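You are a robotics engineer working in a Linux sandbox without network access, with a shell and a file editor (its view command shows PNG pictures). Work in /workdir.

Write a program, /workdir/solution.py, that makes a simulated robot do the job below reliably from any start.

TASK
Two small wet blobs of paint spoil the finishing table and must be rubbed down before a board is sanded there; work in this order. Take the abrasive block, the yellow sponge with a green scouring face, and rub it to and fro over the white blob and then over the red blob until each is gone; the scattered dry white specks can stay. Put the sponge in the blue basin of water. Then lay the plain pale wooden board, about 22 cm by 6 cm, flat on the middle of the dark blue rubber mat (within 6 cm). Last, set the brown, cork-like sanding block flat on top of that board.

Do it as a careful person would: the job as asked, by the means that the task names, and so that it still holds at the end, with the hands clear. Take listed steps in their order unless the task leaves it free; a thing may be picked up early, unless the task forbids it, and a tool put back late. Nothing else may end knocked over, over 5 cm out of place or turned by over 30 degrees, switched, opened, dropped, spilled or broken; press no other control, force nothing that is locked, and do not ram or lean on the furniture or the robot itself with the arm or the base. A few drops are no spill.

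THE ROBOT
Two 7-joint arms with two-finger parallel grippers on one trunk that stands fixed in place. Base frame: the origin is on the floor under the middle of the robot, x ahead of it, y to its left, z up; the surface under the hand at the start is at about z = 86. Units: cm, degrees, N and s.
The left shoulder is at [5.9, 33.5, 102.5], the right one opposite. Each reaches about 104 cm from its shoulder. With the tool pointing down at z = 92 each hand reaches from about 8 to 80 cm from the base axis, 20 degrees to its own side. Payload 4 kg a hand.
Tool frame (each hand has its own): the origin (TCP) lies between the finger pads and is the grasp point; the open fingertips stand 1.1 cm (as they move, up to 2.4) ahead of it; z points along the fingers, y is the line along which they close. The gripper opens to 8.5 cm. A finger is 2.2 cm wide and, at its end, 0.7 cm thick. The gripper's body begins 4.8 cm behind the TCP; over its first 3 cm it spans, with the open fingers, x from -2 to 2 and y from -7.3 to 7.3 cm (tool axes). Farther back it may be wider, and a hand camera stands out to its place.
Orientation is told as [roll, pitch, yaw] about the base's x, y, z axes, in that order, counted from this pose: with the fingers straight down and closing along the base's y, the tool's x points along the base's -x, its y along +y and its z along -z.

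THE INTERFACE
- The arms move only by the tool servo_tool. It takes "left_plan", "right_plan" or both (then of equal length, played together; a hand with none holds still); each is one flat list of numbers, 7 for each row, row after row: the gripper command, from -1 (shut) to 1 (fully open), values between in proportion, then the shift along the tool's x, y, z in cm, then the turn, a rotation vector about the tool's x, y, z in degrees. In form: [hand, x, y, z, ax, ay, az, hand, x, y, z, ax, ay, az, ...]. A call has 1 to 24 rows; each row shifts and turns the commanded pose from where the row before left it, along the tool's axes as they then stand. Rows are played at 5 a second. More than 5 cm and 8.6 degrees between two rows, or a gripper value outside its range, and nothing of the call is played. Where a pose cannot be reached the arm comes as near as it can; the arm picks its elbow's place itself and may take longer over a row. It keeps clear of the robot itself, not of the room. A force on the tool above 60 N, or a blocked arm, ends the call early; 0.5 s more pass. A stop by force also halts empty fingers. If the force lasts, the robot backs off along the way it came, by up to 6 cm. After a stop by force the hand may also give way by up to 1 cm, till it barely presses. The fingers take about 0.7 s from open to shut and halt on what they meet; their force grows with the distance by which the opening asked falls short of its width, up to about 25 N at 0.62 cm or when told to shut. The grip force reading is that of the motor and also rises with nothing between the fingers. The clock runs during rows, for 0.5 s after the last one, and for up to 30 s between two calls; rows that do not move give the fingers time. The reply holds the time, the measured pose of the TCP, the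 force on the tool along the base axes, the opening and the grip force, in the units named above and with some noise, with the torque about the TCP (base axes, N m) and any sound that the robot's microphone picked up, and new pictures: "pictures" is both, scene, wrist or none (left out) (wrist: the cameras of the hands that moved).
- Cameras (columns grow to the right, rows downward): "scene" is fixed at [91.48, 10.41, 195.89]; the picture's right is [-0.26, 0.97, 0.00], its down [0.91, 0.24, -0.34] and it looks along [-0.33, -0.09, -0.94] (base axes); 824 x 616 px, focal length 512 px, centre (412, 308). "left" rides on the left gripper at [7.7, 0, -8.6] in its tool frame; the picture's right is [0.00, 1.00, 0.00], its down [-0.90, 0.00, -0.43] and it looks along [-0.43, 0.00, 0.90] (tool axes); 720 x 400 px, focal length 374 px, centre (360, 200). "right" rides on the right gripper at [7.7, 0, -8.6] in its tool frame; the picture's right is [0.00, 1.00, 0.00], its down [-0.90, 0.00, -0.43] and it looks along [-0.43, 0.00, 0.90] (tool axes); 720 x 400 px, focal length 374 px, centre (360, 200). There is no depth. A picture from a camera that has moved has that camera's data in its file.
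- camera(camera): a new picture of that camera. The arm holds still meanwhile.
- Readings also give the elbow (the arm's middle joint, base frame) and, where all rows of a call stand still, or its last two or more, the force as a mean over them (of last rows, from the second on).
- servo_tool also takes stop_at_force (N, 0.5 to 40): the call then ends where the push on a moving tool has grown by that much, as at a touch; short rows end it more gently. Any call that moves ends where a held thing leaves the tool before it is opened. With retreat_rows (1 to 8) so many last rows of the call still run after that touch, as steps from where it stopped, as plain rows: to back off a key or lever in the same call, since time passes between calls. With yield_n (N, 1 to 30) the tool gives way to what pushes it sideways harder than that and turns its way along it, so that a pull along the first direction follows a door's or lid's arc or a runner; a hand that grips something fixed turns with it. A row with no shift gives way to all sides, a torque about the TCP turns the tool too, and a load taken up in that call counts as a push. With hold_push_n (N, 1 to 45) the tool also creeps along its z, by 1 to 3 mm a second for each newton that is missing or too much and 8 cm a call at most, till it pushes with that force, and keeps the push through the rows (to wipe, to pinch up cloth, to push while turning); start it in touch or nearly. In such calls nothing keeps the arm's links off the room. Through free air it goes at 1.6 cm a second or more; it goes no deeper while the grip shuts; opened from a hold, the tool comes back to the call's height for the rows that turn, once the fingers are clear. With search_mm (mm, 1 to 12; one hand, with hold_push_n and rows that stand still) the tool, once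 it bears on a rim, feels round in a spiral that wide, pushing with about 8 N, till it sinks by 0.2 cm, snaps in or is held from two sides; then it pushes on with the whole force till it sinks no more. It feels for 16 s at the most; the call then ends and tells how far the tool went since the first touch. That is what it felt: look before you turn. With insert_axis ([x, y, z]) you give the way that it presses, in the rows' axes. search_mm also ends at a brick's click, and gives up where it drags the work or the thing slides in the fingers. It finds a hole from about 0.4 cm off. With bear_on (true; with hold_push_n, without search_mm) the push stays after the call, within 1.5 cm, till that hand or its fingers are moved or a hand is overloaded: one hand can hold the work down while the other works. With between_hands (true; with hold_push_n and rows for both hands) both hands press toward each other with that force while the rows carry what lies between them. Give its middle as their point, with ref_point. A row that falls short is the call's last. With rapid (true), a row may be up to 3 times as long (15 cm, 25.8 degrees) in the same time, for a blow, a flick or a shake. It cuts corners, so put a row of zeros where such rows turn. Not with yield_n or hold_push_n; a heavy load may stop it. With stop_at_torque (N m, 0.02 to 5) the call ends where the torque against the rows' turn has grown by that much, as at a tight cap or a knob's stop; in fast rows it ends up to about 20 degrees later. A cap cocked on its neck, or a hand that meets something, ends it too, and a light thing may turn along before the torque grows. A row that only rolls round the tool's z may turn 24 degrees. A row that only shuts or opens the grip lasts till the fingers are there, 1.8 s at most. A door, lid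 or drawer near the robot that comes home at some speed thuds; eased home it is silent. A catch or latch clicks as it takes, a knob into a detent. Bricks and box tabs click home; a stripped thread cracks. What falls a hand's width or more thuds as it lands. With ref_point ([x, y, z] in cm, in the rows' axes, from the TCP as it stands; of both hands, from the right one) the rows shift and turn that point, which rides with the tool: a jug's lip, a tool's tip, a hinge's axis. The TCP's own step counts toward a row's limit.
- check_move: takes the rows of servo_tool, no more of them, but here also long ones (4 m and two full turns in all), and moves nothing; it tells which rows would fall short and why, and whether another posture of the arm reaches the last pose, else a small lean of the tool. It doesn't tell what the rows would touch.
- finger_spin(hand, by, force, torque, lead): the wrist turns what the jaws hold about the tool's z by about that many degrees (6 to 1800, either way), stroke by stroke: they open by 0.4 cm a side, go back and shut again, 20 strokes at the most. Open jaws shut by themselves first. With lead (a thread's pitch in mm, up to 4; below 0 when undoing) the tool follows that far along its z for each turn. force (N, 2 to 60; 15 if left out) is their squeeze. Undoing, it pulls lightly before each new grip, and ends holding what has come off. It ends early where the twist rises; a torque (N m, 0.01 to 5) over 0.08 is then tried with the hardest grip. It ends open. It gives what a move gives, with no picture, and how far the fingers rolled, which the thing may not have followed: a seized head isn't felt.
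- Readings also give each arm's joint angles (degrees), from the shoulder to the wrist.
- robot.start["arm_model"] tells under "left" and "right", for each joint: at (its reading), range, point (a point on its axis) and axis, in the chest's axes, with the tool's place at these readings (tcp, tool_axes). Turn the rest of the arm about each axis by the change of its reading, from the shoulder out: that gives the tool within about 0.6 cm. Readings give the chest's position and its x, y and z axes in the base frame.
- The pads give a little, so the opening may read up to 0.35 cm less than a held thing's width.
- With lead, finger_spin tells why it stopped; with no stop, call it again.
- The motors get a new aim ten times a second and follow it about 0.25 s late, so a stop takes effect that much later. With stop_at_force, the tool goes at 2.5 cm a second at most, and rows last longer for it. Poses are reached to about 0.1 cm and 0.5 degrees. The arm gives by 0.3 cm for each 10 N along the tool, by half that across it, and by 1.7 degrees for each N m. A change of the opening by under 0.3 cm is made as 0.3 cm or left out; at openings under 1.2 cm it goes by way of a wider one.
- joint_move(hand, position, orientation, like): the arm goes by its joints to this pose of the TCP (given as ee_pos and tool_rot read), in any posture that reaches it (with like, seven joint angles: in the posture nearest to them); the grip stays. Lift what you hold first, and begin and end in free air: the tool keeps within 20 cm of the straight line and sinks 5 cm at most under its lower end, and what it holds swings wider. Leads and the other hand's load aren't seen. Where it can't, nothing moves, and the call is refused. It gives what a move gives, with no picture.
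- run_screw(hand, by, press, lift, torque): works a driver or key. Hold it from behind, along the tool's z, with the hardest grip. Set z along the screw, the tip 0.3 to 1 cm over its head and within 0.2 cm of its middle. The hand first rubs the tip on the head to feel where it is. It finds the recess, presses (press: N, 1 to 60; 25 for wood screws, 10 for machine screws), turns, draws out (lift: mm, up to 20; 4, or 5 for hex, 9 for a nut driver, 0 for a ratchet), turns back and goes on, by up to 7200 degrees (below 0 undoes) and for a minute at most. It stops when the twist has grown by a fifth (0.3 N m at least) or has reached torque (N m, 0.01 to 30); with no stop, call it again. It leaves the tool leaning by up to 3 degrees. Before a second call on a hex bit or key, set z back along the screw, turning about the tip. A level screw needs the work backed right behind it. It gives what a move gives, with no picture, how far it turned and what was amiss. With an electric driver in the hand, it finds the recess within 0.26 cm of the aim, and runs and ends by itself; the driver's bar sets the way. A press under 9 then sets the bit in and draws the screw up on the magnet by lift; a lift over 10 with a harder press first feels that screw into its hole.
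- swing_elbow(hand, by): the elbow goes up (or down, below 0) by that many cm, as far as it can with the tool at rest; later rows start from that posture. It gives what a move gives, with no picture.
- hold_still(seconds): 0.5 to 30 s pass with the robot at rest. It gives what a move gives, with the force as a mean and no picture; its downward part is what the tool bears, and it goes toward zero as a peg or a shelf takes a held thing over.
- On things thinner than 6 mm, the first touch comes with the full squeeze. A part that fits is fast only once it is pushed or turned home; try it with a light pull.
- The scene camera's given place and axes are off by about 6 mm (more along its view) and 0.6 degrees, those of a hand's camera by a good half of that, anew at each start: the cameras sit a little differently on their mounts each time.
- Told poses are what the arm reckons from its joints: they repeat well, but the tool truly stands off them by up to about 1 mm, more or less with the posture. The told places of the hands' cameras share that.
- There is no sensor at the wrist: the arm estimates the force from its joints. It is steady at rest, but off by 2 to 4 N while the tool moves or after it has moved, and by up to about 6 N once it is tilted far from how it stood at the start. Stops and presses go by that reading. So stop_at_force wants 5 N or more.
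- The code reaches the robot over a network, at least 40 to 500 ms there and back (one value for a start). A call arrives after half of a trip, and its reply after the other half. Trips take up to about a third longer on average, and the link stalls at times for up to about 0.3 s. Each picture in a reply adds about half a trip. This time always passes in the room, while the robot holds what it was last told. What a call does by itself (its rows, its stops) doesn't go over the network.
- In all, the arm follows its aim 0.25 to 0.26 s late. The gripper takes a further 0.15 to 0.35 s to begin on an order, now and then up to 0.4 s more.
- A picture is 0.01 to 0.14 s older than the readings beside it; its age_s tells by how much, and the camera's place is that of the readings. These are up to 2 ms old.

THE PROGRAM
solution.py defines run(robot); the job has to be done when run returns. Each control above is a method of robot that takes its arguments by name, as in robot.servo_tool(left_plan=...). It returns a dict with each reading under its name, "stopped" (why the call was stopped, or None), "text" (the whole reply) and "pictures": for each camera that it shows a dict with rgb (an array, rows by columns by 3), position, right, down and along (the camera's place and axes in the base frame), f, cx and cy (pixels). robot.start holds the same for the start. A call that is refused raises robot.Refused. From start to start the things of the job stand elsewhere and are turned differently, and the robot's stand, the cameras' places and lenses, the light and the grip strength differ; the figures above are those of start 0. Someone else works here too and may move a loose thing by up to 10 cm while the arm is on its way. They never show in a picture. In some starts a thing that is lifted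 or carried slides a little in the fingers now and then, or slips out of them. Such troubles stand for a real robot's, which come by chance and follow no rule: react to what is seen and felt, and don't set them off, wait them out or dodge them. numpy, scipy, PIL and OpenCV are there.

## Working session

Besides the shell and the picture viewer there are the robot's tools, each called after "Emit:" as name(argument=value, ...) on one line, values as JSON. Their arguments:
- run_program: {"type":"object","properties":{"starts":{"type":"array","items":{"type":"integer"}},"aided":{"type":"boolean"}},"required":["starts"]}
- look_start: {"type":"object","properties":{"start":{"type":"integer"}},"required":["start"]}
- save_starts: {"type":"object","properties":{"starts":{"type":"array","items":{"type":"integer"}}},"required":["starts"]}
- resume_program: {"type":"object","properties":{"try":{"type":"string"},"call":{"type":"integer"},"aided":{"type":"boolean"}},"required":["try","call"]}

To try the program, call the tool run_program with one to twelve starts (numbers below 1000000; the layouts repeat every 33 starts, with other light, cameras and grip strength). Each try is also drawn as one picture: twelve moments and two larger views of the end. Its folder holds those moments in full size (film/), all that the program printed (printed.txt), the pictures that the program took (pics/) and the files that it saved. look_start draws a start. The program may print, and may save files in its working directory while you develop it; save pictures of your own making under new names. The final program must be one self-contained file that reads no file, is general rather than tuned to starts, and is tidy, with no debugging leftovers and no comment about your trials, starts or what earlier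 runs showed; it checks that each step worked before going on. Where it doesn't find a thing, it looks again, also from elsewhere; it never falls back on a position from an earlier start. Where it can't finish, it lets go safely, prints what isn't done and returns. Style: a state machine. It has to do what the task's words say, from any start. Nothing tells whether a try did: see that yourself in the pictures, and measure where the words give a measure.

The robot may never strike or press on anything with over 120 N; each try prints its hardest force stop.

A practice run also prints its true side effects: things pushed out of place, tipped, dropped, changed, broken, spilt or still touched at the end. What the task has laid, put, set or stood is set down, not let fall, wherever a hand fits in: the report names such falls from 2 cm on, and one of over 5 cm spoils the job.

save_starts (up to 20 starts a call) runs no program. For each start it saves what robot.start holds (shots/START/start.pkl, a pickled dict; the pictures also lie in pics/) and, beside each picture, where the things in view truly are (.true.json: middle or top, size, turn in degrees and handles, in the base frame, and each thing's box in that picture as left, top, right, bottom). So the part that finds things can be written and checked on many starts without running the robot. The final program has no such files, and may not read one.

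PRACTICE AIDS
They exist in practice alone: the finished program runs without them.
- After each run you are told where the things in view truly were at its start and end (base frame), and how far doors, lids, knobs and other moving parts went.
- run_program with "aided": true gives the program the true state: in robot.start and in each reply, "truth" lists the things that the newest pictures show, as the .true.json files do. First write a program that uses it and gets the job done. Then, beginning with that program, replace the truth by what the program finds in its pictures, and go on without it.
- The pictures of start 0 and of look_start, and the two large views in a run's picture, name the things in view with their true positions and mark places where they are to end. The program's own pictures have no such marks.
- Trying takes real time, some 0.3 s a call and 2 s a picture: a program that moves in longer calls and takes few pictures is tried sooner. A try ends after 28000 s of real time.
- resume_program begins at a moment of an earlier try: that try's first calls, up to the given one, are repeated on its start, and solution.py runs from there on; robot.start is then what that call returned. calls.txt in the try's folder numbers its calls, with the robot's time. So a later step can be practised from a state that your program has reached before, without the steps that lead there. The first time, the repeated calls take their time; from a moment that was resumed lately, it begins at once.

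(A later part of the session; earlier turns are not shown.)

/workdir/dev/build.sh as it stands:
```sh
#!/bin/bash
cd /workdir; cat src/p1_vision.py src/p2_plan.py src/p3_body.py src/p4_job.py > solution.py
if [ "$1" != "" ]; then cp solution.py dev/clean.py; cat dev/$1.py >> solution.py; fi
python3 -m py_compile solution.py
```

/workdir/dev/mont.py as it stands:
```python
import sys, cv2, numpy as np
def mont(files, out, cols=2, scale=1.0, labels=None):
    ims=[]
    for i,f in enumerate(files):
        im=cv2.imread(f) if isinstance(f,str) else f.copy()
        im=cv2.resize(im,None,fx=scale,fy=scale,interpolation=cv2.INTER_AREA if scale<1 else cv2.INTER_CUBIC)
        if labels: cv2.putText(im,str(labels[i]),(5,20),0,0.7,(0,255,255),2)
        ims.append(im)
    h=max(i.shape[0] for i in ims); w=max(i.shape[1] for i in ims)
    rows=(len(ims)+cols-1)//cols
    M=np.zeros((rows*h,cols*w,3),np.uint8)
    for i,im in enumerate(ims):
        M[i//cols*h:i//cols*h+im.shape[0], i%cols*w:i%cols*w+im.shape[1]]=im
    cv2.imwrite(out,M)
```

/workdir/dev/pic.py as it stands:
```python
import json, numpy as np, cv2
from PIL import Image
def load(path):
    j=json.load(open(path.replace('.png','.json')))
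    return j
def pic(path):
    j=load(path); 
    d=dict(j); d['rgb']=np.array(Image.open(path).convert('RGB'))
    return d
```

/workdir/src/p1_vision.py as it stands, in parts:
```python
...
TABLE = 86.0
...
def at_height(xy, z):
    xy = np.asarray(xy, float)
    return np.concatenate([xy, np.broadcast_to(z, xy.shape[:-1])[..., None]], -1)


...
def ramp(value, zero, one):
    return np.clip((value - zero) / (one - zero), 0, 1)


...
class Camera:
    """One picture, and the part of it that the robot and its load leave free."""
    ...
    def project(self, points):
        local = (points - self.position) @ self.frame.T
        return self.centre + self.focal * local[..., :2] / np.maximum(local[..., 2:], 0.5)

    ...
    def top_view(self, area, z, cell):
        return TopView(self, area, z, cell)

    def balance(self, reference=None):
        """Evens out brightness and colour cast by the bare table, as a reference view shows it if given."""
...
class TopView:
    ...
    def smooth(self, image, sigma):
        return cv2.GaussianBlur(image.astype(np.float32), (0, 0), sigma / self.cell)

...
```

```bash
cd /workdir && cat src/p4_job.py
```

```text
# ---------------------------------------------------------------- the job

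BLOB = Thing("blob", 5.5, 5.5, 0.3, 2.75, ())
BASIN_FLOOR = TABLE + 0.3
HOVER = 4.5
COSTLY = 4.0
TURNS = np.arange(-195.0, 196.0, 15.0)
CARRIES = (LOW_CARRY, HIGH_CARRY)
SPONGE_TILTS = (0, 12, 24, 35)
TILTS = (0, 15, 30, 40, 48, 55)

# Ends of the strokes, along and across the sponge: a middle lane and one on either side.
STROKES = np.array([[1, 0], [-1, 0], [1, 0], [-1, 1], [1, 1], [-1, 0], [1, -1], [-1, -1], [0, 0]]) * [5.5, 1.5]

STEPS = {"white": "rub the white blob away", "red": "rub the red blob away",
         SPONGE: "put the sponge in the basin", BOARD: "lay the board on the mat",
         BLOCK: "set the sanding block on the board"}

Plan = namedtuple("Plan", "cost hand route joints")


def least_cost(plans):
    return min((plan.cost for plan in plans), default=np.inf)


def crossing_cost(heading, yaw):
    """The cost of laying a thing at an angle to a wanted direction."""
    return 12 * abs(np.sin(np.radians(heading - yaw))) ** 1.5


def shifted(pose, offsets):
    """The pose moved level by offsets along and across its heading."""
    return [np.array([*xy, *pose[2:]]) for xy in spread(pose[[0, 1, 3]], np.asarray(offsets, float))]


def side_look(xy, z, heading, tilt, side, away=14.0):
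    """The pose from which the camera sees a point beside the hand's load."""
    return pose_with([*xy[:2], z], [5.6 - 0.48 * away, (8.5 + 0.5 * away) * side, away], heading, tilt)


class Job:
    """The state machine: each state does one step, checks it and names the next state."""

    ATTEMPTS = 8

    def __init__(self, robot):
        self.body = Body(robot)
        self.places, self.blobs = {}, {}
        self.room = self.hand = self.taken_from = self.stopover = None
        self.block_costs = np.zeros(12)
        self.done = set()

    def run(self):
        state, visits = self.find_blobs, Counter()
        try:
            while state is not None and visits[state] < self.ATTEMPTS:
                print(f"{self.body.reading['t']:.0f} s: {state.__name__}")
                visits[state] += 1
                try:
                    state = state()
                except Trouble as trouble:
                    print(f"  trouble: {trouble}")
                    state = self.recover(state, visits[state])
        finally:
            self.stand_clear()
            left = [text for step, text in STEPS.items() if step not in self.done]
            print("Not done: " + "; ".join(left) if left else "The job is done.")

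    def recover(self, state, visits):
        """Frees the hand after a failed step, and names the state to go on with."""
        hand = self.hand
        try:
            if hand is not None and self.body.load[hand] is not None:
                if visits % 3:
                    self.body.glide(hand, self.lifted(LOW_CARRY), pace=1.5)
                    return state
                self.put_back()
            elif hand is not None:
                self.body.release(hand)
        except Trouble as trouble:
            print(f"  trouble: {trouble}")
            if self.body.load[hand] is not None:
                return state
        return {self.rub_white: self.take_sponge, self.rub_red: self.take_sponge,
                self.dunk_sponge: self.check_sponge, self.lay_board: self.take_board,
                self.set_block: self.take_block, self.stop_over: self.check_board}.get(state, state)

    def stand_clear(self):
        for hand in HANDS:
            try:
                if self.body.load[hand] is not None:
                    self.put_back()
                self.body.park(hand)
            except Trouble as trouble:
                print(f"  trouble: {trouble}")

    # ---- finding things

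    def base_under(self, thing, xy):
        """The height on which the thing would lie at xy."""
        base = TABLE
        for support in {BOARD: (MAT,), BLOCK: (MAT, BOARD), SPONGE: (MAT, BOARD)}.get(thing, ()):
            place = self.places.get(support)
            if place is not None and gap_to(support, place, np.asarray(xy[:2])) < 0:
                base = self.base_under(support, place) + support.height
        if thing is SPONGE and BASIN in self.places and distance(self.places[BASIN], xy) < BASIN.corner:
            base = BASIN_FLOOR
        return base

    def blob_places(self, but=None):
        return [(BLOB, [*xy, 0.0]) for colour, xy in self.blobs.items() if colour != but]

    def spot(self, camera, thing, near):
        """The thing's place in a picture: where it is expected if it fits there, else round about."""
        base = self.base_under(thing, near)
        place = find_thing(camera, thing, near, 2.5, base, 0.55)
        return find_thing(camera, thing, near, 14.0, base) if place is None else place

    def glance(self, *things):
        """Follows things that have been moved, in a new scene picture."""
        camera = self.body.picture("scene")
        for thing in things:
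            place = self.spot(camera, thing, self.places[thing]) if thing in self.places else None
            if place is not None:
                self.places[thing] = place

    def survey(self, *needed):
        """Parks both arms and finds the things on the table; gives the scene picture."""
        for hand in HANDS:
            self.body.park(hand)
        camera = self.body.picture("scene")
        before, self.places = self.places, {}
        for thing in (MAT, BASIN, BOARD, BLOCK, SPONGE):
            if thing is SPONGE and SPONGE in self.done:
                continue
            place = self.spot(camera, thing, before[thing]) if thing in before else None
            place = find_thing(camera, thing) if place is None else place
            if place is not None:
                self.places[thing] = place
        self.room = Room(camera, [*self.places.items(), *self.blob_places()])
        for thing in needed:
            if thing not in self.places:
                self.places[thing] = self.search(thing.name, lambda view, sought=thing: find_thing(view, sought))
        return camera

    def search(self, name, finder):
        """Looks over the table with the hand cameras until the finder has something."""
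        for xy in lattice([42, 66, 88], [0, 30, -30]):
            result = finder(self.peek(xy, 38))
            if result is not None:
                self.body.park(self.hand)
                return result
        raise Trouble(f"the {name} is not to be seen")

    def peek(self, xy, away):
        """A hand camera's picture of a point on the table."""
        poses = [pose_with([*xy, TABLE], [7.7 - 0.38 * away, 0, 0.92 * away - 8.6], heading, tilt)
                 for heading in range(-90, 91, 30) for tilt in (20, 35, 50)]
        plans = []
        for hand in HANDS:
            routes = np.array([[self.body.arms[hand].overhead(pose), pose] for pose in poses])
            planner = self.planner(hand)
            plans += self.plans_from(hand, planner, routes, planner.clearance_cost(routes))
        self.enter(plans)
        return self.body.picture(self.hand)

    # ---- planning

    def planner(self, hand, extra=()):
        other = HANDS[1 - HANDS.index(hand)]
        other_arm = self.body.arms[other]
        balls = np.concatenate([other_arm.post, other_arm.balls(self.body.joints(other)[None])[0]])
        self.room.things = [*self.places.items(), *extra]
        return Planner(self.body.arms[hand], self.room, self.body.joints(hand), balls)

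    @staticmethod
    def plans_from(hand, planner, routes, cost, most=140):
        total, joints = planner.rate_afresh(routes, cost, most)
        return [Plan(total[i], hand, routes[i], joints[i]) for i in np.flatnonzero(np.isfinite(total))]

    def pick_keys(self, hand, thing, place, heading, tilt):
        """Key poses from overhead to the grip on a thing."""
        base = self.base_under(thing, place)
        look, grip = look_pose(thing, place, base, heading, tilt), grip_pose(thing, place, base, heading, tilt)
        return [self.body.arms[hand].overhead(look), look, raised(grip, HOVER), grip]

    def haul_plans(self, thing, place, target, base, heading_cost, most=140):
        """Ways to take a thing from a place to a target; `heading_cost` rates its direction there."""
        plans = []
        for hand in HANDS:
            routes, extra = [], []
            for heading, tilt in lattice([place[2], place[2] + 180], TILTS):
                keys = self.pick_keys(hand, thing, place, heading, tilt)
                for turn, carry in lattice(TURNS, CARRIES):
                    end = grip_pose(thing, target, base, heading + turn, tilt)
                    height = grip_pose(thing, target, TABLE + carry, heading, tilt)[2]
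                    routes.append(keys + [raised(keys[-1], height - keys[-1][2]), raised(end, height - end[2]), end,
                                          look_pose(thing, target, base, heading + turn, tilt)])
                    extra.append((tilt / 55) ** 2 + 0.04 * carry + heading_cost(heading + turn))
            routes, planner = np.array(routes), self.planner(hand)
            cost = planner.clearance_cost(routes, thing, 3, (thing, MAT, BOARD)) + extra
            plans += self.plans_from(hand, planner, routes, cost, most)
        return plans

    def best_stopover(self, thing, target, base, heading_cost):
        """A free place on the way where the grip can be changed: the cost, the place and the ways there."""
        start, best = self.places[thing], (np.inf, None, [])
        spots = lattice(np.arange(44.0, 77, 4), np.arange(-36.0, 37, 4))
        way = target[:2] - spots
        spots = at_height(spots, np.degrees(np.arctan2(way[:, 1], way[:, 0])))
        ground = lattice(np.linspace(-1, 1, 7) * (thing.length / 2 + 2), np.linspace(-6, 6, 5))
        self.room.things = list(self.places.items())
        risk = self.room.risk(at_height(at_height(spread(spots, ground), TABLE), 0.0), (thing,)).max(-1)
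        spots = spots[(risk < 0.15) & (np.linalg.norm(spots[:, :2] - start[:2], axis=1) > 8)]
        middle = (start[:2] + target[:2]) / 2
        for _ in range(4):
            if not len(spots) or best[0] < 2 * COSTLY:
                break
            spot = spots[np.linalg.norm(spots[:, :2] - middle, axis=1).argmin()]
            spots = spots[np.linalg.norm(spots[:, :2] - spot[:2], axis=1) > 11]
            there = self.haul_plans(thing, start, spot, TABLE, lambda heading, yaw=spot[2]: crossing_cost(heading, yaw))
            cost = least_cost(there) + least_cost(self.haul_plans(thing, spot, target, base, heading_cost))
            if cost < best[0]:
                best = cost, spot, there
        return best

    def wet_stops(self):
        """Where the sponge still has to go: (place, base, height at which it gets there)."""
        stops = [(self.blobs[colour], TABLE, LOW_CARRY) for colour in PAINTS if colour in self.blobs]
        return stops + [(self.places[BASIN], BASIN_FLOOR, HIGH_CARRY)]

    @staticmethod
    def sponge_keys(start, stops, heading):
        """Key poses that take the sponge from a pose down on each of the stops."""
        keys = [start]
        for xy, base, carry in stops:
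            down = grip_pose(SPONGE, xy, base, heading, start[4])
            over = raised(down, TABLE + carry - base)
            keys += [raised(keys[-1], over[2] - keys[-1][2]), over, down]
        return keys[1:]

    def sponge_plans(self):
        plans, yaw = [], self.places[SPONGE][2]
        for hand in HANDS:
            routes = []
            for heading, tilt in lattice([yaw, yaw + 180], SPONGE_TILTS):
                keys = self.pick_keys(hand, SPONGE, self.places[SPONGE], heading, tilt)
                routes += [keys + self.sponge_keys(keys[-1], self.wet_stops(), heading + turn) for turn in TURNS[1::2]]
            routes, planner = np.array(routes), self.planner(hand)
            cost = planner.clearance_cost(routes, ignore=(SPONGE,)) + 1.5 * routes[:, 0, 4] / 35
            plans += self.plans_from(hand, planner, routes, cost)
        return plans

    def choose_onward(self, routes, extra_cost, sequels=None, extra_things=(), ignore=()):
        """The index of the best route for the loaded hand; sequels have to be in reach after them."""
        planner, thing, routes = self.planner(self.hand, extra_things), self.body.load[self.hand], np.array(routes)
        cost = planner.clearance_cost(routes, thing, 1, (thing, *ignore)) + extra_cost
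        total = planner.rate_onward(routes, cost)
        if sequels is not None:
            total = np.minimum(total + 5, planner.rate_onward(np.concatenate([routes, sequels], 1), cost))
        if not np.isfinite(total.min()):
            raise Trouble(f"no way on with the {thing.name}")
        return int(total.argmin())

    # ---- taking and setting down

    def enter(self, plans):
        """Takes the best plan's hand to its second key pose, and gives that plan."""
        refusal = Trouble("no arm reaches")
        for plan in sorted(plans, key=lambda plan: plan.cost)[:8]:
            self.hand = plan.hand
            self.body.park(HANDS[1 - HANDS.index(plan.hand)])
            self.body.rise(plan.hand)
            try:
                self.body.jump(plan.hand, plan.route[0], plan.joints)
            except Trouble as trouble:
                refusal = trouble
                continue
            self.body.glide(plan.hand, plan.route[1])
            return plan
        raise refusal

    def take(self, thing, plans):
        """Looks at the thing from ever closer, grips it and lifts it a little."""
        heading, tilt = self.enter(plans).route[1, 3:]
        body, hand, expected = self.body, self.hand, self.places[thing]
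        for look in range(4):
            seen = self.spot(body.picture(hand), thing, self.places[thing])
            if seen is None:
                raise Trouble(f"the hand camera does not see the {thing.name}")
            if distance(seen, expected) > 5 or abs(wrap(seen[2] - expected[2], 180)) > 15:
                raise Trouble(f"the {thing.name} is not where it was")
            before, self.places[thing] = self.places[thing], seen
            base = self.base_under(thing, seen)
            grip = grip_pose(thing, seen, base, heading + wrap(seen[2] - heading, 180), tilt)
            body.glide(hand, raised(grip, HOVER), pace=2.0)
            if look and distance(seen, before) < 1.0:
                break
        if thing is BOARD:
            grip = self.feel_for_table(grip, base)
        else:
            touch = body.lower(hand, grip[2], 7)
            if touch is not None and touch > grip[2] + 0.5:
                raise Trouble(f"a finger met something above the {thing.name}")
        body.glide(hand, grip, pace=0.5)
        body.set_opening(hand, SPONGE_SQUEEZE if thing is SPONGE else 0.0)
        if not body.holds(hand, thing):
            raise Trouble(f"the fingers did not close on the {thing.name}")
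        body.load[hand], self.taken_from = thing, grip
< truncated lines 312-316 >
...ng], target, base, heading_cost)
        direct = True
        if least_cost(plans) > COSTLY:
            cost, self.stopover, there = self.best_stopover(thing, target, base, heading_cost)
            if cost + 1 < least_cost(plans):
                plans, direct = there, False
        self.take(thing, plans)
        return direct

    def feel_for_table(self, grip, base):
        """Touches down beside a thin thing with open fingers; gives the grip pose that follows."""
        expected = base + tip_depth(OPEN, grip[4])
        touch = self.body.lower(self.hand, expected - 0.7, 6)
        if touch is not None and touch > expected + 0.9:
            touch = self.body.lower(self.hand, expected - 0.7, 8)
        if touch is None:
            return grip
        if touch > expected + 0.9:
            raise Trouble("a finger met something above the table")
        return raised(grip, touch - expected - 0.1)

    def lifted(self, carry):
        """The present pose with the load's underside at least `carry` above the table."""
        pose = self.body.pose[self.hand]
        height = grip_pose(self.body.load[self.hand], pose, TABLE + carry, *pose[3:])[2]
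        return raised(pose, max(0.0, height - pose[2]))

    def set_down(self, rest, slack, opening=OPEN):
        """Lowers the load until it bears at the height `rest`, or at most `slack` higher, and lets go."""
        body, hand = self.body, self.hand
        name = body.load[hand].name
        touch = body.lower(hand, rest - 0.9, 6)
        if touch is not None and touch > rest + 0.6:
            touch = body.lower(hand, rest - 0.9, 12)
        if touch is None:
            raise Trouble(f"nothing bears the {name}")
        if touch > rest + slack:
            raise Trouble(f"the {name} met something on the way down")
        body.release(hand, opening)
        body.glide(hand, raised(body.pose[hand], HOVER), pace=1.2)

    def put_back(self):
        """Sets the load down where it was taken from."""
        body, hand = self.body, self.hand
        body.glide(hand, self.lifted(LOW_CARRY), pace=1.5)
        pose = body.pose[hand]
        turn = wrap(self.taken_from[3] - pose[3], 180)
        body.glide(hand, np.array([*self.taken_from[:2], pose[2], pose[3] + turn, pose[4]]), pace=2.0)
        body.lower(hand, self.taken_from[2] - 0.9, 7)
        body.release(hand)
        body.glide(hand, raised(body.pose[hand], HOVER), pace=1.2)

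    # ---- rubbing

    def press_sponge(self, rub):
        """Presses the sponge on the table with the fingertips clear of it; gives the pose for that."""
        body, hand = self.body, self.hand
        body.glide(hand, raised(rub, 2.2), pace=2.0)
        free = body.upward_force(hand)
        for depth in (-0.15, 0.1, 0.3, 0.5):
            touch = body.lower(hand, rub[2] - depth, 16)
            if touch is not None and touch > rub[2] + 1.5:
                raise Trouble("the sponge met something above the table")
            if touch is not None or body.upward_force(hand) - free > 5:
                break
        return body.pose[hand]

    def free_strokes(self, pose):
        """The strokes about a pose, each shortened until the sponge keeps clear of what lies about."""
        ends = STROKES[:, None] * np.linspace(1, 0.4, 7)[:, None]
        places = at_height(spread(pose[[0, 1, 3]], ends.reshape(-1, 2)), pose[3])
        rim = at_height(at_height(spread(places, outline(SPONGE, 4)[0]), TABLE + 0.7), 0.7)
        clear = self.room.risk(rim, (SPONGE,)).max(-1).reshape(ends.shape[:2]) < 0.16
        clear[:, -1] = True
        return ends[np.arange(len(ends)), clear.argmax(1)]

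    def rub(self, colour):
        """Rubs over a blob, looks, and rubs again while any of it is left."""
        body, hand, middle, paint = self.body, self.hand, self.blobs[colour], PAINTS[colour]
        self.glance(BLOCK, BOARD, MAT, BASIN)
        now, routes, sequels, extra = body.pose[hand], [], [], []
        for turn, carry, side in lattice(TURNS, CARRIES, [-1, 1]):
            down = grip_pose(SPONGE, middle, TABLE, now[3] + turn, now[4])
            over = raised(down, carry)
            routes.append([now, self.lifted(carry), over, down, *shifted(down, STROKES[[3, 4, 6, 7]]), down, over,
                           side_look(middle, TABLE, *down[3:], side)])
            sequels.append(self.sponge_keys(routes[-1][-1], self.wet_stops()[1:], down[3]))
            extra.append(0.04 * carry)
        route = routes[self.choose_onward(routes, extra, np.array(sequels), self.blob_places(but=colour))]
        over, down, look = route[2], route[3], route[-1]
        body.glide(hand, *route[1:3], pace=2.0)
        offset = np.zeros(2)
        for round_number in range(6):
            shift = np.array([*offset, 0, 0, 0])
            body.glide(hand, over + shift, pace=2.0)
            pressed = self.press_sponge(down + shift)
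            body.glide(hand, *shifted(pressed, np.tile(self.free_strokes(pressed), (2, 1))), pace=1.6)
            body.glide(hand, over + shift, pace=1.5)
            body.glide(hand, look, pace=2.0)
            left = paint_left(body.picture(hand), paint, middle)
            if left is None:
                raise Trouble(f"the place of the {colour} blob is hidden")
            left = self.new_paint(colour, left, down)
            print(f"  {len(left)} points of {colour} paint left")
            if round_number and not len(left):
                break
            offset = np.zeros(2) if not len(left) else np.median(left, axis=0) - middle
            offset *= min(1.0, 3.5 / max(np.hypot(*offset), 1e-6))
        else:
            print(f"  traces of {colour} paint do not rub off")
        del self.blobs[colour]
        self.done.add(colour)

    def new_paint(self, colour, points, down):
        """Those points that lie where the sponge may have left paint, and not on a thing."""
        swept = Thing("swept", 21.0, 11.0, 0.0, 2.0, ())
        keep = gap_to(swept, [*self.blobs[colour], down[3]], points) < 0
        for thing, place in self.places.items():
            if thing is not SPONGE:
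                keep &= gap_to(thing, place, points) > 2 + thing.height
        return points[keep]

    # ---- states

    def find_blobs(self):
        """Finds the blobs, measures them from close by and sets the scene camera right by them."""
        scene = self.survey()
        rough = {colour: find_blob(scene, paint) for colour, paint in PAINTS.items()}
        offsets, camera = [], None
        if all(xy is not None for xy in rough.values()):
            camera = self.peek(np.mean(list(rough.values()), axis=0), 30)
        for colour, paint in PAINTS.items():
            xy = None
            if rough[colour] is not None:
                xy = None if camera is None else find_blob(camera, paint, rough[colour])
                xy = find_blob(self.peek(rough[colour], 28), paint, rough[colour]) if xy is None else xy
            if xy is None:
                xy = self.search(f"{colour} blob", lambda view, sought=paint: find_blob(view, sought))
            else:
                offsets.append(xy - rough[colour])
            self.blobs[colour] = xy
        if offsets:
            self.body.scene_offset[:2] += np.mean(offsets, axis=0)
        return self.take_sponge

    def take_sponge(self):
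        self.survey(SPONGE, BASIN)
        self.take(SPONGE, self.sponge_plans())
        if "white" in self.blobs:
            return self.rub_white
        return self.rub_red if "red" in self.blobs else self.dunk_sponge

    def rub_white(self):
        self.rub("white")
        return self.rub_red

    def rub_red(self):
        self.rub("red")
        return self.dunk_sponge

    def dunk_sponge(self):
        body, hand = self.body, self.hand
        self.glance(BASIN)
        for _ in range(3):
            now, basin = body.pose[hand], self.places[BASIN]
            routes = [[now, *self.sponge_keys(now, self.wet_stops(), now[3] + turn)] for turn in TURNS]
            route = routes[self.choose_onward(routes, np.abs(TURNS) / 200)]
            body.glide(hand, route[1], pace=2.0)
            body.glide(hand, route[2], pace=2.0)
            seen = self.spot(body.picture(hand), BASIN, basin)
            if seen is None:
                self.glance(BASIN)
            else:
                self.places[BASIN] = seen
            if distance(self.places[BASIN], basin) < 2.0:
                break
        down = grip_pose(SPONGE, self.places[BASIN], BASIN_FLOOR, *route[2][3:])
        body.glide(hand, raised(down, route[2][2] - down[2]), pace=1.5)
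        self.set_down(down[2], 2.5, 7.6)
        body.glide(hand, raised(down, route[2][2] - down[2]), pace=1.2)
        body.release(hand)
        return self.check_sponge

    def check_sponge(self):
        scene = self.survey(BASIN)
        basin = self.places[BASIN]
        if not sponge_in_basin(scene, basin) and not sponge_in_basin(self.peek(basin[:2], 34), basin):
            return self.take_sponge
        self.places.pop(SPONGE, None)
        self.done.add(SPONGE)
        return self.take_board

    def board_is_on_mat(self):
        return distance(self.places[BOARD], self.places[MAT]) < 4.8

    def block_is_on_board(self, inset):
        return gap_to(BOARD, self.places[BOARD], self.places[BLOCK][:2]) < -inset

    def board_cost(self, heading):
        """How awkward it is to bring the block to a board that lies in this direction."""
        return self.block_costs[round(heading / 15) % 12]

    def block_cost(self, heading):
        return crossing_cost(heading, self.places[BOARD][2])

    def take_board(self):
        self.survey(BOARD, MAT, BLOCK)
        middle, base = self.places[MAT], TABLE + MAT.height
        if self.block_is_on_board(-1.0):
            self.take_for(BLOCK, middle, base + BOARD.height, lambda heading: 0.0, in_the_way=True)
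            return self.stop_over
        self.block_costs[:] = 6.0
        for plan in self.haul_plans(BLOCK, self.places[BLOCK], middle, base + BOARD.height, lambda heading: 0.0, 250):
            sector = round(plan.route[-1, 3] / 15) % 12
            self.block_costs[sector] = min(self.block_costs[sector], plan.cost)
        return self.lay_board if self.take_for(BOARD, middle, base, self.board_cost) else self.stop_over

    def carry_routes(self, thing, xy, base, heading_cost):
        """Routes that take the load down on a point, and what each costs beyond the motion."""
        now, routes, extra = self.body.pose[self.hand], [], []
        for turn, carry in lattice(TURNS, CARRIES):
            end = grip_pose(thing, xy, base, now[3] + turn, now[4])
            routes.append([now, self.lifted(carry), raised(end, TABLE + carry - base), end])
            extra.append(0.04 * carry + heading_cost(end[3]))
        return routes, np.array(extra)

    def lay(self, thing, end, base):
        """Sets the load down in the pose `end` and draws back from it."""
        self.set_down(end[2], 2.4)
        self.places[thing] = end[[0, 1, 3]]
        self.body.glide(self.hand, look_pose(thing, self.places[thing], base, *end[3:]))

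    def stop_over(self):
        body, hand, thing = self.body, self.hand, self.body.load[self.hand]
        routes, extra = self.carry_routes(thing, self.stopover, TABLE,
                                          lambda heading: crossing_cost(heading, self.stopover[2]))
        route = routes[self.choose_onward(routes, extra)]
        body.glide(hand, route[1], pace=1.5)
        body.glide(hand, route[2], pace=2.0)
        self.lay(thing, route[3], TABLE)
        return self.check_board

    def lay_board(self):
        body, hand, base = self.body, self.hand, TABLE + MAT.height
        self.glance(MAT, BLOCK, BASIN)
        for _ in range(3):
            middle = self.places[MAT][:2]
            inward = body.arms[hand].shoulder[:2] - middle
            routes, extra = self.carry_routes(BOARD, middle, base, self.board_cost)
            nearer, _ = self.carry_routes(BOARD, middle + 2.5 * inward / np.hypot(*inward), base, self.board_cost)
            route = (routes + nearer)[self.choose_onward(routes + nearer, np.append(extra, extra + 1.5), ignore=(MAT,))]
            body.glide(hand, route[1], pace=1.5)
            body.glide(hand, route[2], pace=2.0)
            self.glance(MAT)
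            if distance(self.places[MAT], middle) < 2.0:
                break
        self.lay(BOARD, route[3], base)
        return self.check_board

    def check_board(self):
        self.survey(BOARD, MAT)
        if not self.board_is_on_mat():
            self.done.discard(BOARD)
            return self.take_board
        self.done.add(BOARD)
        return self.take_block

    def take_block(self):
        self.survey(BLOCK, BOARD, MAT)
        if not self.board_is_on_mat():
            return self.check_board
        board = self.places[BOARD]
        direct = self.take_for(BLOCK, board, self.base_under(BLOCK, board), self.block_cost)
        return self.set_block if direct else self.stop_over

    def set_block(self):
        body, hand = self.body, self.hand
        self.glance(BOARD, MAT)
        for _ in range(3):
            if not self.board_is_on_mat():
                self.put_back()
                return self.check_board
            now, board, routes, extra = body.pose[hand], self.places[BOARD], [], []
            top, aligned = self.base_under(BLOCK, board), now[3] + wrap(board[2] - now[3], 15)
            inward = np.sign(axes(board[2])[0] @ (body.arms[hand].shoulder[:2] - board[:2]))
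            for turn, carry, side, short in lattice(TURNS, CARRIES, [-1, 1], [0, 2.5]):
                end = grip_pose(BLOCK, spread(board, np.array([[short * inward, 0]]))[0], top, aligned + turn, now[4])
                look = side_look(board, top, *end[3:], side, 17.5)
                look = raised(look, max(0.0, self.lifted(carry)[2] - look[2]))
                routes.append([now, self.lifted(carry), look, raised(end, 2.5), end])
                extra.append(0.04 * carry + 0.6 * short + self.block_cost(end[3]))
            route = routes[self.choose_onward(routes, extra, ignore=(MAT, BOARD))]
            body.glide(hand, route[1], pace=1.5)
            body.glide(hand, route[2], pace=2.0)
            seen = self.spot(body.picture(hand), BOARD, board)
            if seen is None:
                self.glance(BOARD)
            else:
                self.places[BOARD] = seen
            if distance(self.places[BOARD], board) < 2.5:
                break
        seen = self.places[BOARD]
        end = route[4] + [*seen[:2] - board[:2], 0, wrap(seen[2] - board[2], 180), 0]
        body.glide(hand, raised(end, 2.5), pace=1.5)
        self.lay(BLOCK, end, top)
        return self.check_block

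    def check_block(self):
        self.survey(BLOCK, BOARD, MAT)
        if not (self.board_is_on_mat() and self.block_is_on_board(1.5)):
            return self.check_board
        self.done.add(BLOCK)
        return None


def run(robot):
    Job(robot).run()
```

```bash
cd /workdir && sed -n 305,325p src/p4_job.py; cat dev/t7.py; cat dev/dbg.py; cat dev/plan2.py; cat dev/plan1.py | head -60; ls runs; ls shots | head -50
```

```text
            if touch is not None and touch > grip[2] + 0.5:
                raise Trouble(f"a finger met something above the {thing.name}")
        body.glide(hand, grip, pace=0.5)
        body.set_opening(hand, SPONGE_SQUEEZE if thing is SPONGE else 0.0)
        if not body.holds(hand, thing):
            raise Trouble(f"the fingers did not close on the {thing.name}")
        body.load[hand], self.taken_from = thing, grip
        body.glide(hand, self.lifted(LOW_CARRY), pace=1.0)

    def take_for(self, thing, target, base, heading_cost, in_the_way=False):
        """Takes a thing with a grip that serves at the target, else for a stopover; tells which."""
        plans = [] if in_the_way else self.haul_plans(thing, self.places[thing], target, base, heading_cost)
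        direct = True
        if least_cost(plans) > COSTLY:
            cost, self.stopover, there = self.best_stopover(thing, target, base, heading_cost)
            if cost + 1 < least_cost(plans):
                plans, direct = there, False
        self.take(thing, plans)
        return direct

    def feel_for_table(self, grip, base):
from replay import *
ims=[]
for r in ['010_start0','010_start3','012_start14','012_start28','012_start2','012_start5']:
    c=Camera(pic(f'runs/{r}/pics/013_scene.png')); c.balance()
    th=[(t,find_thing(c,t)) for t in (MAT,BASIN,BOARD,BLOCK,SPONGE)]
    R=Room(c,th); v=R.view
    px=c.project(at_height(v.xy,TABLE)).astype(np.float32)
    im=cv2.remap(c.rgb,px,None,cv2.INTER_LINEAR).astype(np.uint8)[...,::-1].copy()
    im[R.to_bulky==0,2]=255; im[...,0]=np.maximum(im[...,0],(R.clutter*160).astype(np.uint8))
    ims.append(im)
mont(ims,'view/a.png',3,1.2)


np.set_printoptions(precision=1, suppress=True, linewidth=200)
_call = Body.call
_n = [0]
def call(self, control, **arguments):
    r = _call(self, control, **arguments); _n[0] += 1
    if r.get("stopped") and "stop_at_force" not in arguments or r.get("stopped") and "touch" not in r["stopped"] and "push" not in r["stopped"]:
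        print("   #%d STOP %s" % (_n[0], r["stopped"]))
    for line in r.get("text", "").splitlines():
        if "sound" in line.lower() or "heard" in line.lower(): print("   #%d %s" % (_n[0], line))
    return r
Body.call = call
_lower = Body.lower
def lower(self, hand, z, force):
    t = _lower(self, hand, z, force)
    if t is not None: print("   #%d touch %.2f (to %.2f) F%s" % (_n[0], t, z, self.reading[hand + "_wrist_force"]))
    return t
Body.lower = lower
_open = Body.set_opening
def set_opening(self, hand, o):
    _open(self, hand, o)
    if o < 7: print("   #%d grip %s op %.2f f %.1f at %s" % (_n[0], hand, self.reading[hand + "_opening"], self.reading[hand + "_grip_force"], self.pose[hand]))
Body.set_opening = set_opening
_spot = Job.spot
def spot(self, camera, thing, near):
    p = _spot(self, camera, thing, near)
    if camera.rgb.shape[0] == 400 or p is None or distance(p, near) > 1.0: print("   #%d %s %s: %s -> %s" % (_n[0], "hand" if camera.rgb.shape[0] == 400 else "scene", thing.name, np.array(near), p))
    return p
Job.spot = spot
_press = Job.press_sponge
def press(self, rub):
    p = _press(self, rub); print("   #%d press z %.2f F %s gf %.1f" % (_n[0], p[2], self.body.reading.get(self.hand + "_mean force"), self.body.reading[self.hand + "_grip_force"])); return p
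Job.press_sponge = press
import pickle
_spot2 = Job.spot
def spot2(self, camera, thing, near, *a, **k):
    p = _spot2(self, camera, thing, near, *a, **k)
    if camera.rgb.shape[0] == 400 or p is None:
        d = dict(camera.__dict__); d["rgb"] = cv2.imencode(".png", camera.rgb.astype(np.uint8))[1]; d["free"] = cv2.imencode(".png", camera.free)[1]
        pickle.dump((d, thing.name, np.array(near), self.base_under(thing, near), p), open("look_%03d_%s.pkl" % (_n[0], thing.name[-5:].strip()), "wb"))
    return p
Job.spot = spot2
import sys; sys.path.insert(0,'dev')
from plan1 import *
import plan1
for i in map(int,sys.argv[1:]):
    j=setup(i); t=time.time()
    j.places.pop(SPONGE)
    mid=j.places[MAT]; j.block_costs[:]=6
    for p in j.haul_plans(BLOCK,j.places[BLOCK],mid,88.3,lambda h:0.,250):
        k=round(p.route[-1,3]/15)%12; j.block_costs[k]=min(j.block_costs[k],p.cost)
    b,p=sh(j.haul_plans(BOARD,j.places[BOARD],mid,86.4,j.board_cost))
    c='-';d=''
    if p:
        j.places[BOARD]=np.array([*mid[:2],p.route[-1,3]])
        pl=j.haul_plans(BLOCK,j.places[BLOCK],mid,88.3,j.block_cost)
        c,_=sh(pl)
        if least_cost(pl)>COSTLY:
            cost,spot,there=j.best_stopover(BLOCK,mid,88.3,j.block_cost)
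            d='\n     stop %.1f %s %s | %s'%(cost,spot,sh(there)[0],sh(j.haul_plans(BLOCK,spot,mid,88.3,j.block_cost))[0] if spot is not None else '')
    print(i,b,'|',c,'%.0fs'%(time.time()-t),d,flush=True)
import sys,pickle,json,time
exec(open('solution.py').read())
np.set_printoptions(precision=0,suppress=True,linewidth=200)
NM={'grout sponge':SPONGE,'water basin':BASIN,'maple offcut':BOARD,'sanding mat':MAT,'sanding block':BLOCK}
def truth(t):
    if 'corners' in t:
        c=np.array(t['corners']); e=[c[1]-c[0],c[2]-c[1]]; e.sort(key=lambda v:-np.hypot(*v[:2]))
        return np.array([*t['centre'][:2],np.degrees(np.arctan2(e[0][1],e[0][0]))])
    return np.array([*t['centre'][:2],t['yaw']])
class R: pass
def setup(i):
    r=R(); r.start=pickle.load(open(f'shots/{i}/start.pkl','rb'))
    T={t['name']:t for t in json.load(open(f'shots/{i}/pics/000_scene.true.json'))['things']}
    j=Job(r); cam=Camera(r.start['pictures']['scene'])
    j.places={th:truth(T[n]) for n,th in NM.items()}
    j.blobs={c:find_blob(cam,p) for c,p in PAINTS.items()}
    for h in HANDS:
        for part in j.body.parts(h,True): cam.hide(part)
    j.room=Room(cam,list(j.places.items()))
    j.room.clutter[~j.room.view.seen]*=0.3
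    for h in HANDS:
        arm=j.body.arms[h]; pose=np.array([arm.shoulder[0] + 26, arm.shoulder[1] * 1.35, TABLE + 36, 0, 0])
        P=arm.postures(pose[None])[0]; j.body.reading[h+'_joint angles']=np.degrees(P[np.abs(P[:, [2, 4, 6]]).sum(1).argmin()])
    return j
def sh(pl):
    if not pl: return 'NONE',None
    p=min(pl,key=lambda p:p.cost); r=p.route
    return '%s c%.1f t%d h%d>%d z%d q%s'%(p.hand[0],p.cost,r[0,4],wrap(r[0,3]),wrap(r[0,3])+r[-1,3]-r[0,3],r[4,2]-86,np.degrees(p.joints).round().astype(int)[[0,2,4,5,6]].tolist()),p
if __name__=='__main__':
  for i in map(int,sys.argv[1:]):
    j=setup(i); t=time.time()
    a,_=sh(j.sponge_plans()); j.places.pop(SPONGE)
    mid=j.places[MAT]; bc=np.full(12,6.)
    for p in j.haul_plans(BLOCK,mid,88.3,lambda h:0.,250):
        k=round(p.route[-1,3]/15)%12; bc[k]=min(bc[k],p.cost)
    b,p=sh(j.haul_plans(BOARD,mid,86.4,lambda h:bc[round(h/15)%12]))
    c='-'
    if p:
        j.places[BOARD]=np.array([*mid[:2],p.route[-1,3]])
        c,_=sh(j.haul_plans(BLOCK,mid,88.3,j.crossing_cost))
    print(i,a,'|',b,'|',c,'%.0fs'%(time.time()-t),flush=True)
003_start28
004_start0
005_start0
006_start0
007_start0
008_start0
009_start0
010_start0
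010_start28
010_start3
011_start3
012_start1
012_start14
012_start2
012_start28
012_start4
012_start5
0
1
10
11
12
13
14
15
16
17
18
19
2
20
21
22
23
24
25
26
27
28
29
3
30
31
32
33
34
35
36
37
38
39
4
5
6
7
8
9
```

View /workdir/view/a.png

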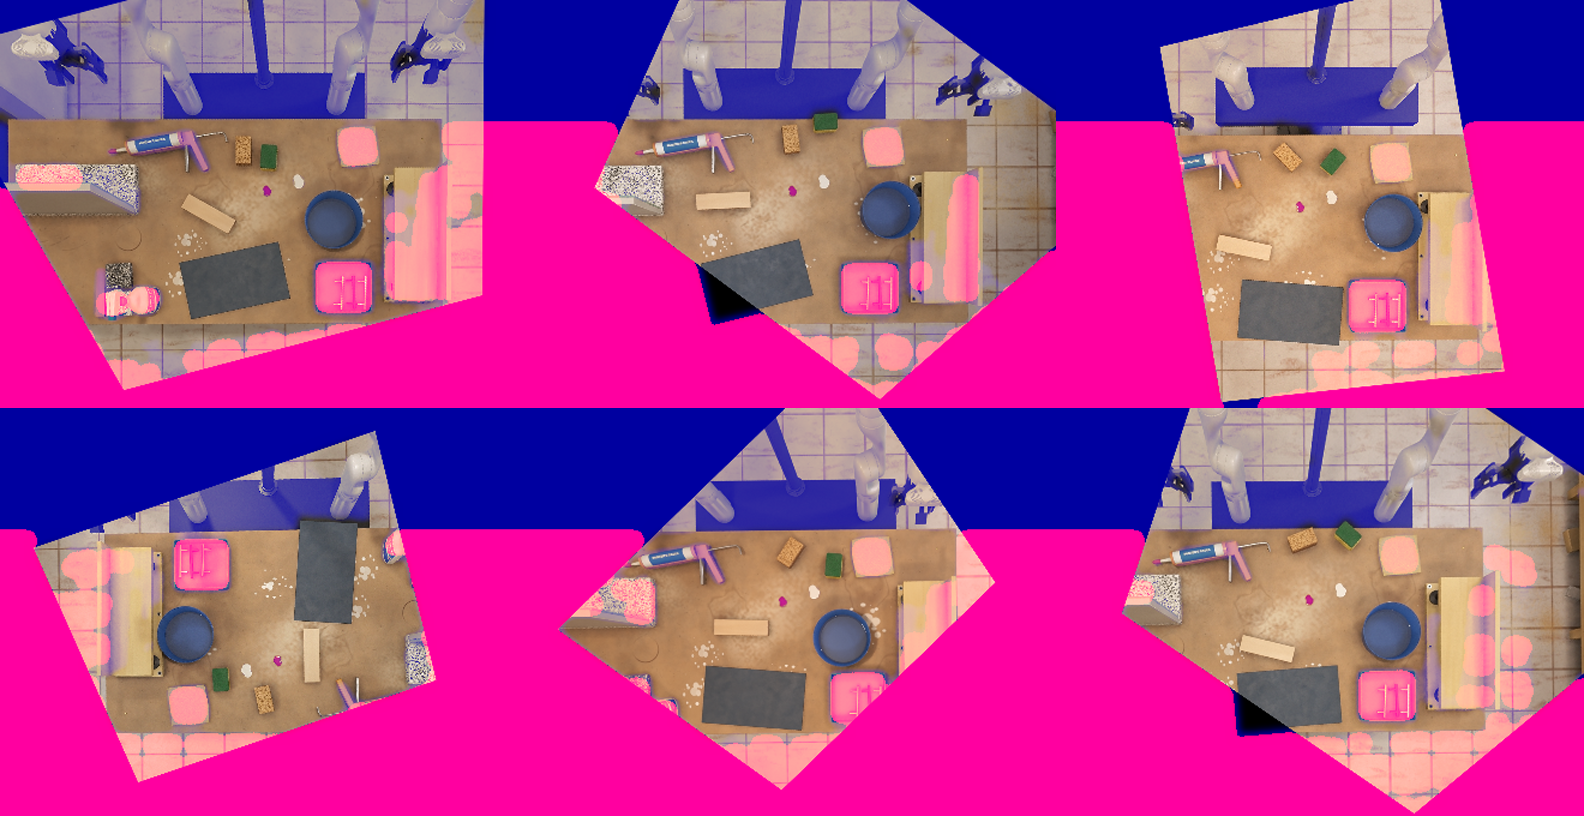

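```bash
cd /workdir && cat dev/replay.py | head -50; cat > dev/t8.py <<'E'
from replay import *
ims=[]
for r in ['010_start0','012_start14','012_start28','012_start5']:
    c=Camera(pic(f'runs/{r}/pics/013_scene.png')); c.balance()
    v=c.top_view((15,115,-90,90),TABLE,0.5)
    px=c.project(at_height(v.xy,TABLE)).astype(np.float32)
    im=cv2.remap(c.rgb,px,None,cv2.INTER_LINEAR).astype(np.uint8)[...,::-1].copy()
    f=lambda a,lo,hi: cv2.applyColorMap((ramp(a,lo,hi)*255).astype(np.uint8),cv2.COLORMAP_JET)
    red,blue=v.smooth(v.red,0.5),v.smooth(v.blue,0.5)
    g=v.smooth(np.abs(v.light-v.smooth(v.light,0.7)),1.0)
    ims+= [im,f(red,0,0.4),f(red+blue,-0.3,0.1),f(g,0,0.08)]
mont(ims,'view/a.png',4,1.15)
E
dev/build.sh && python3 dev/t8.py
```

```text
import sys,glob,re,pickle,json; sys.path.insert(0,'/workdir/dev')
exec(open('/workdir/src/p1_vision.py').read()+open('/workdir/src/p2_plan.py').read()+open('/workdir/src/p3_body.py').read())
from pic import pic
from mont import mont
np.set_printoptions(precision=2,suppress=True,linewidth=200)
def ref_of(run):
    c=Camera(pic(sorted(glob.glob(run+'/pics/*_scene.png'))[1])); return c.balance()
def handcam(path,ref,half=4.25):
    c=Camera(pic(path))
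    right,down,along=c.frame
    x=-0.9*down-0.43*along; z=-0.43*down+0.9*along; x/=np.linalg.norm(x); z/=np.linalg.norm(z)
    tool=np.stack([x,right,z],1); position=c.position-tool@[7.7,0,-8.6]
    finger = np.concatenate([lattice([-1.5, 1.5], [half - 0.5, half + 1.3], [tip_reach(2 * half) + 0.4]), lattice([-2.4, 2.4], [half - 0.5, 8.0], [-3.0, -5.0])])
    for side in (-1,1): c.hide(position + (finger * [1, side, 1]) @ tool.T)
    c.balance(ref); return c
def draw(c,thing,place,base,im=None,col=(0,0,255)):
    if im is None: im=c.rgb.astype(np.uint8)[...,::-1].copy(); im[c.free==0]//=2
    if place is not None:
        for q in c.project(at_height(spread(place,outline(thing,12)[0]),base+thing.height)): cv2.circle(im,tuple(int(round(v)) for v in q),1,col,-1)
    return im
```

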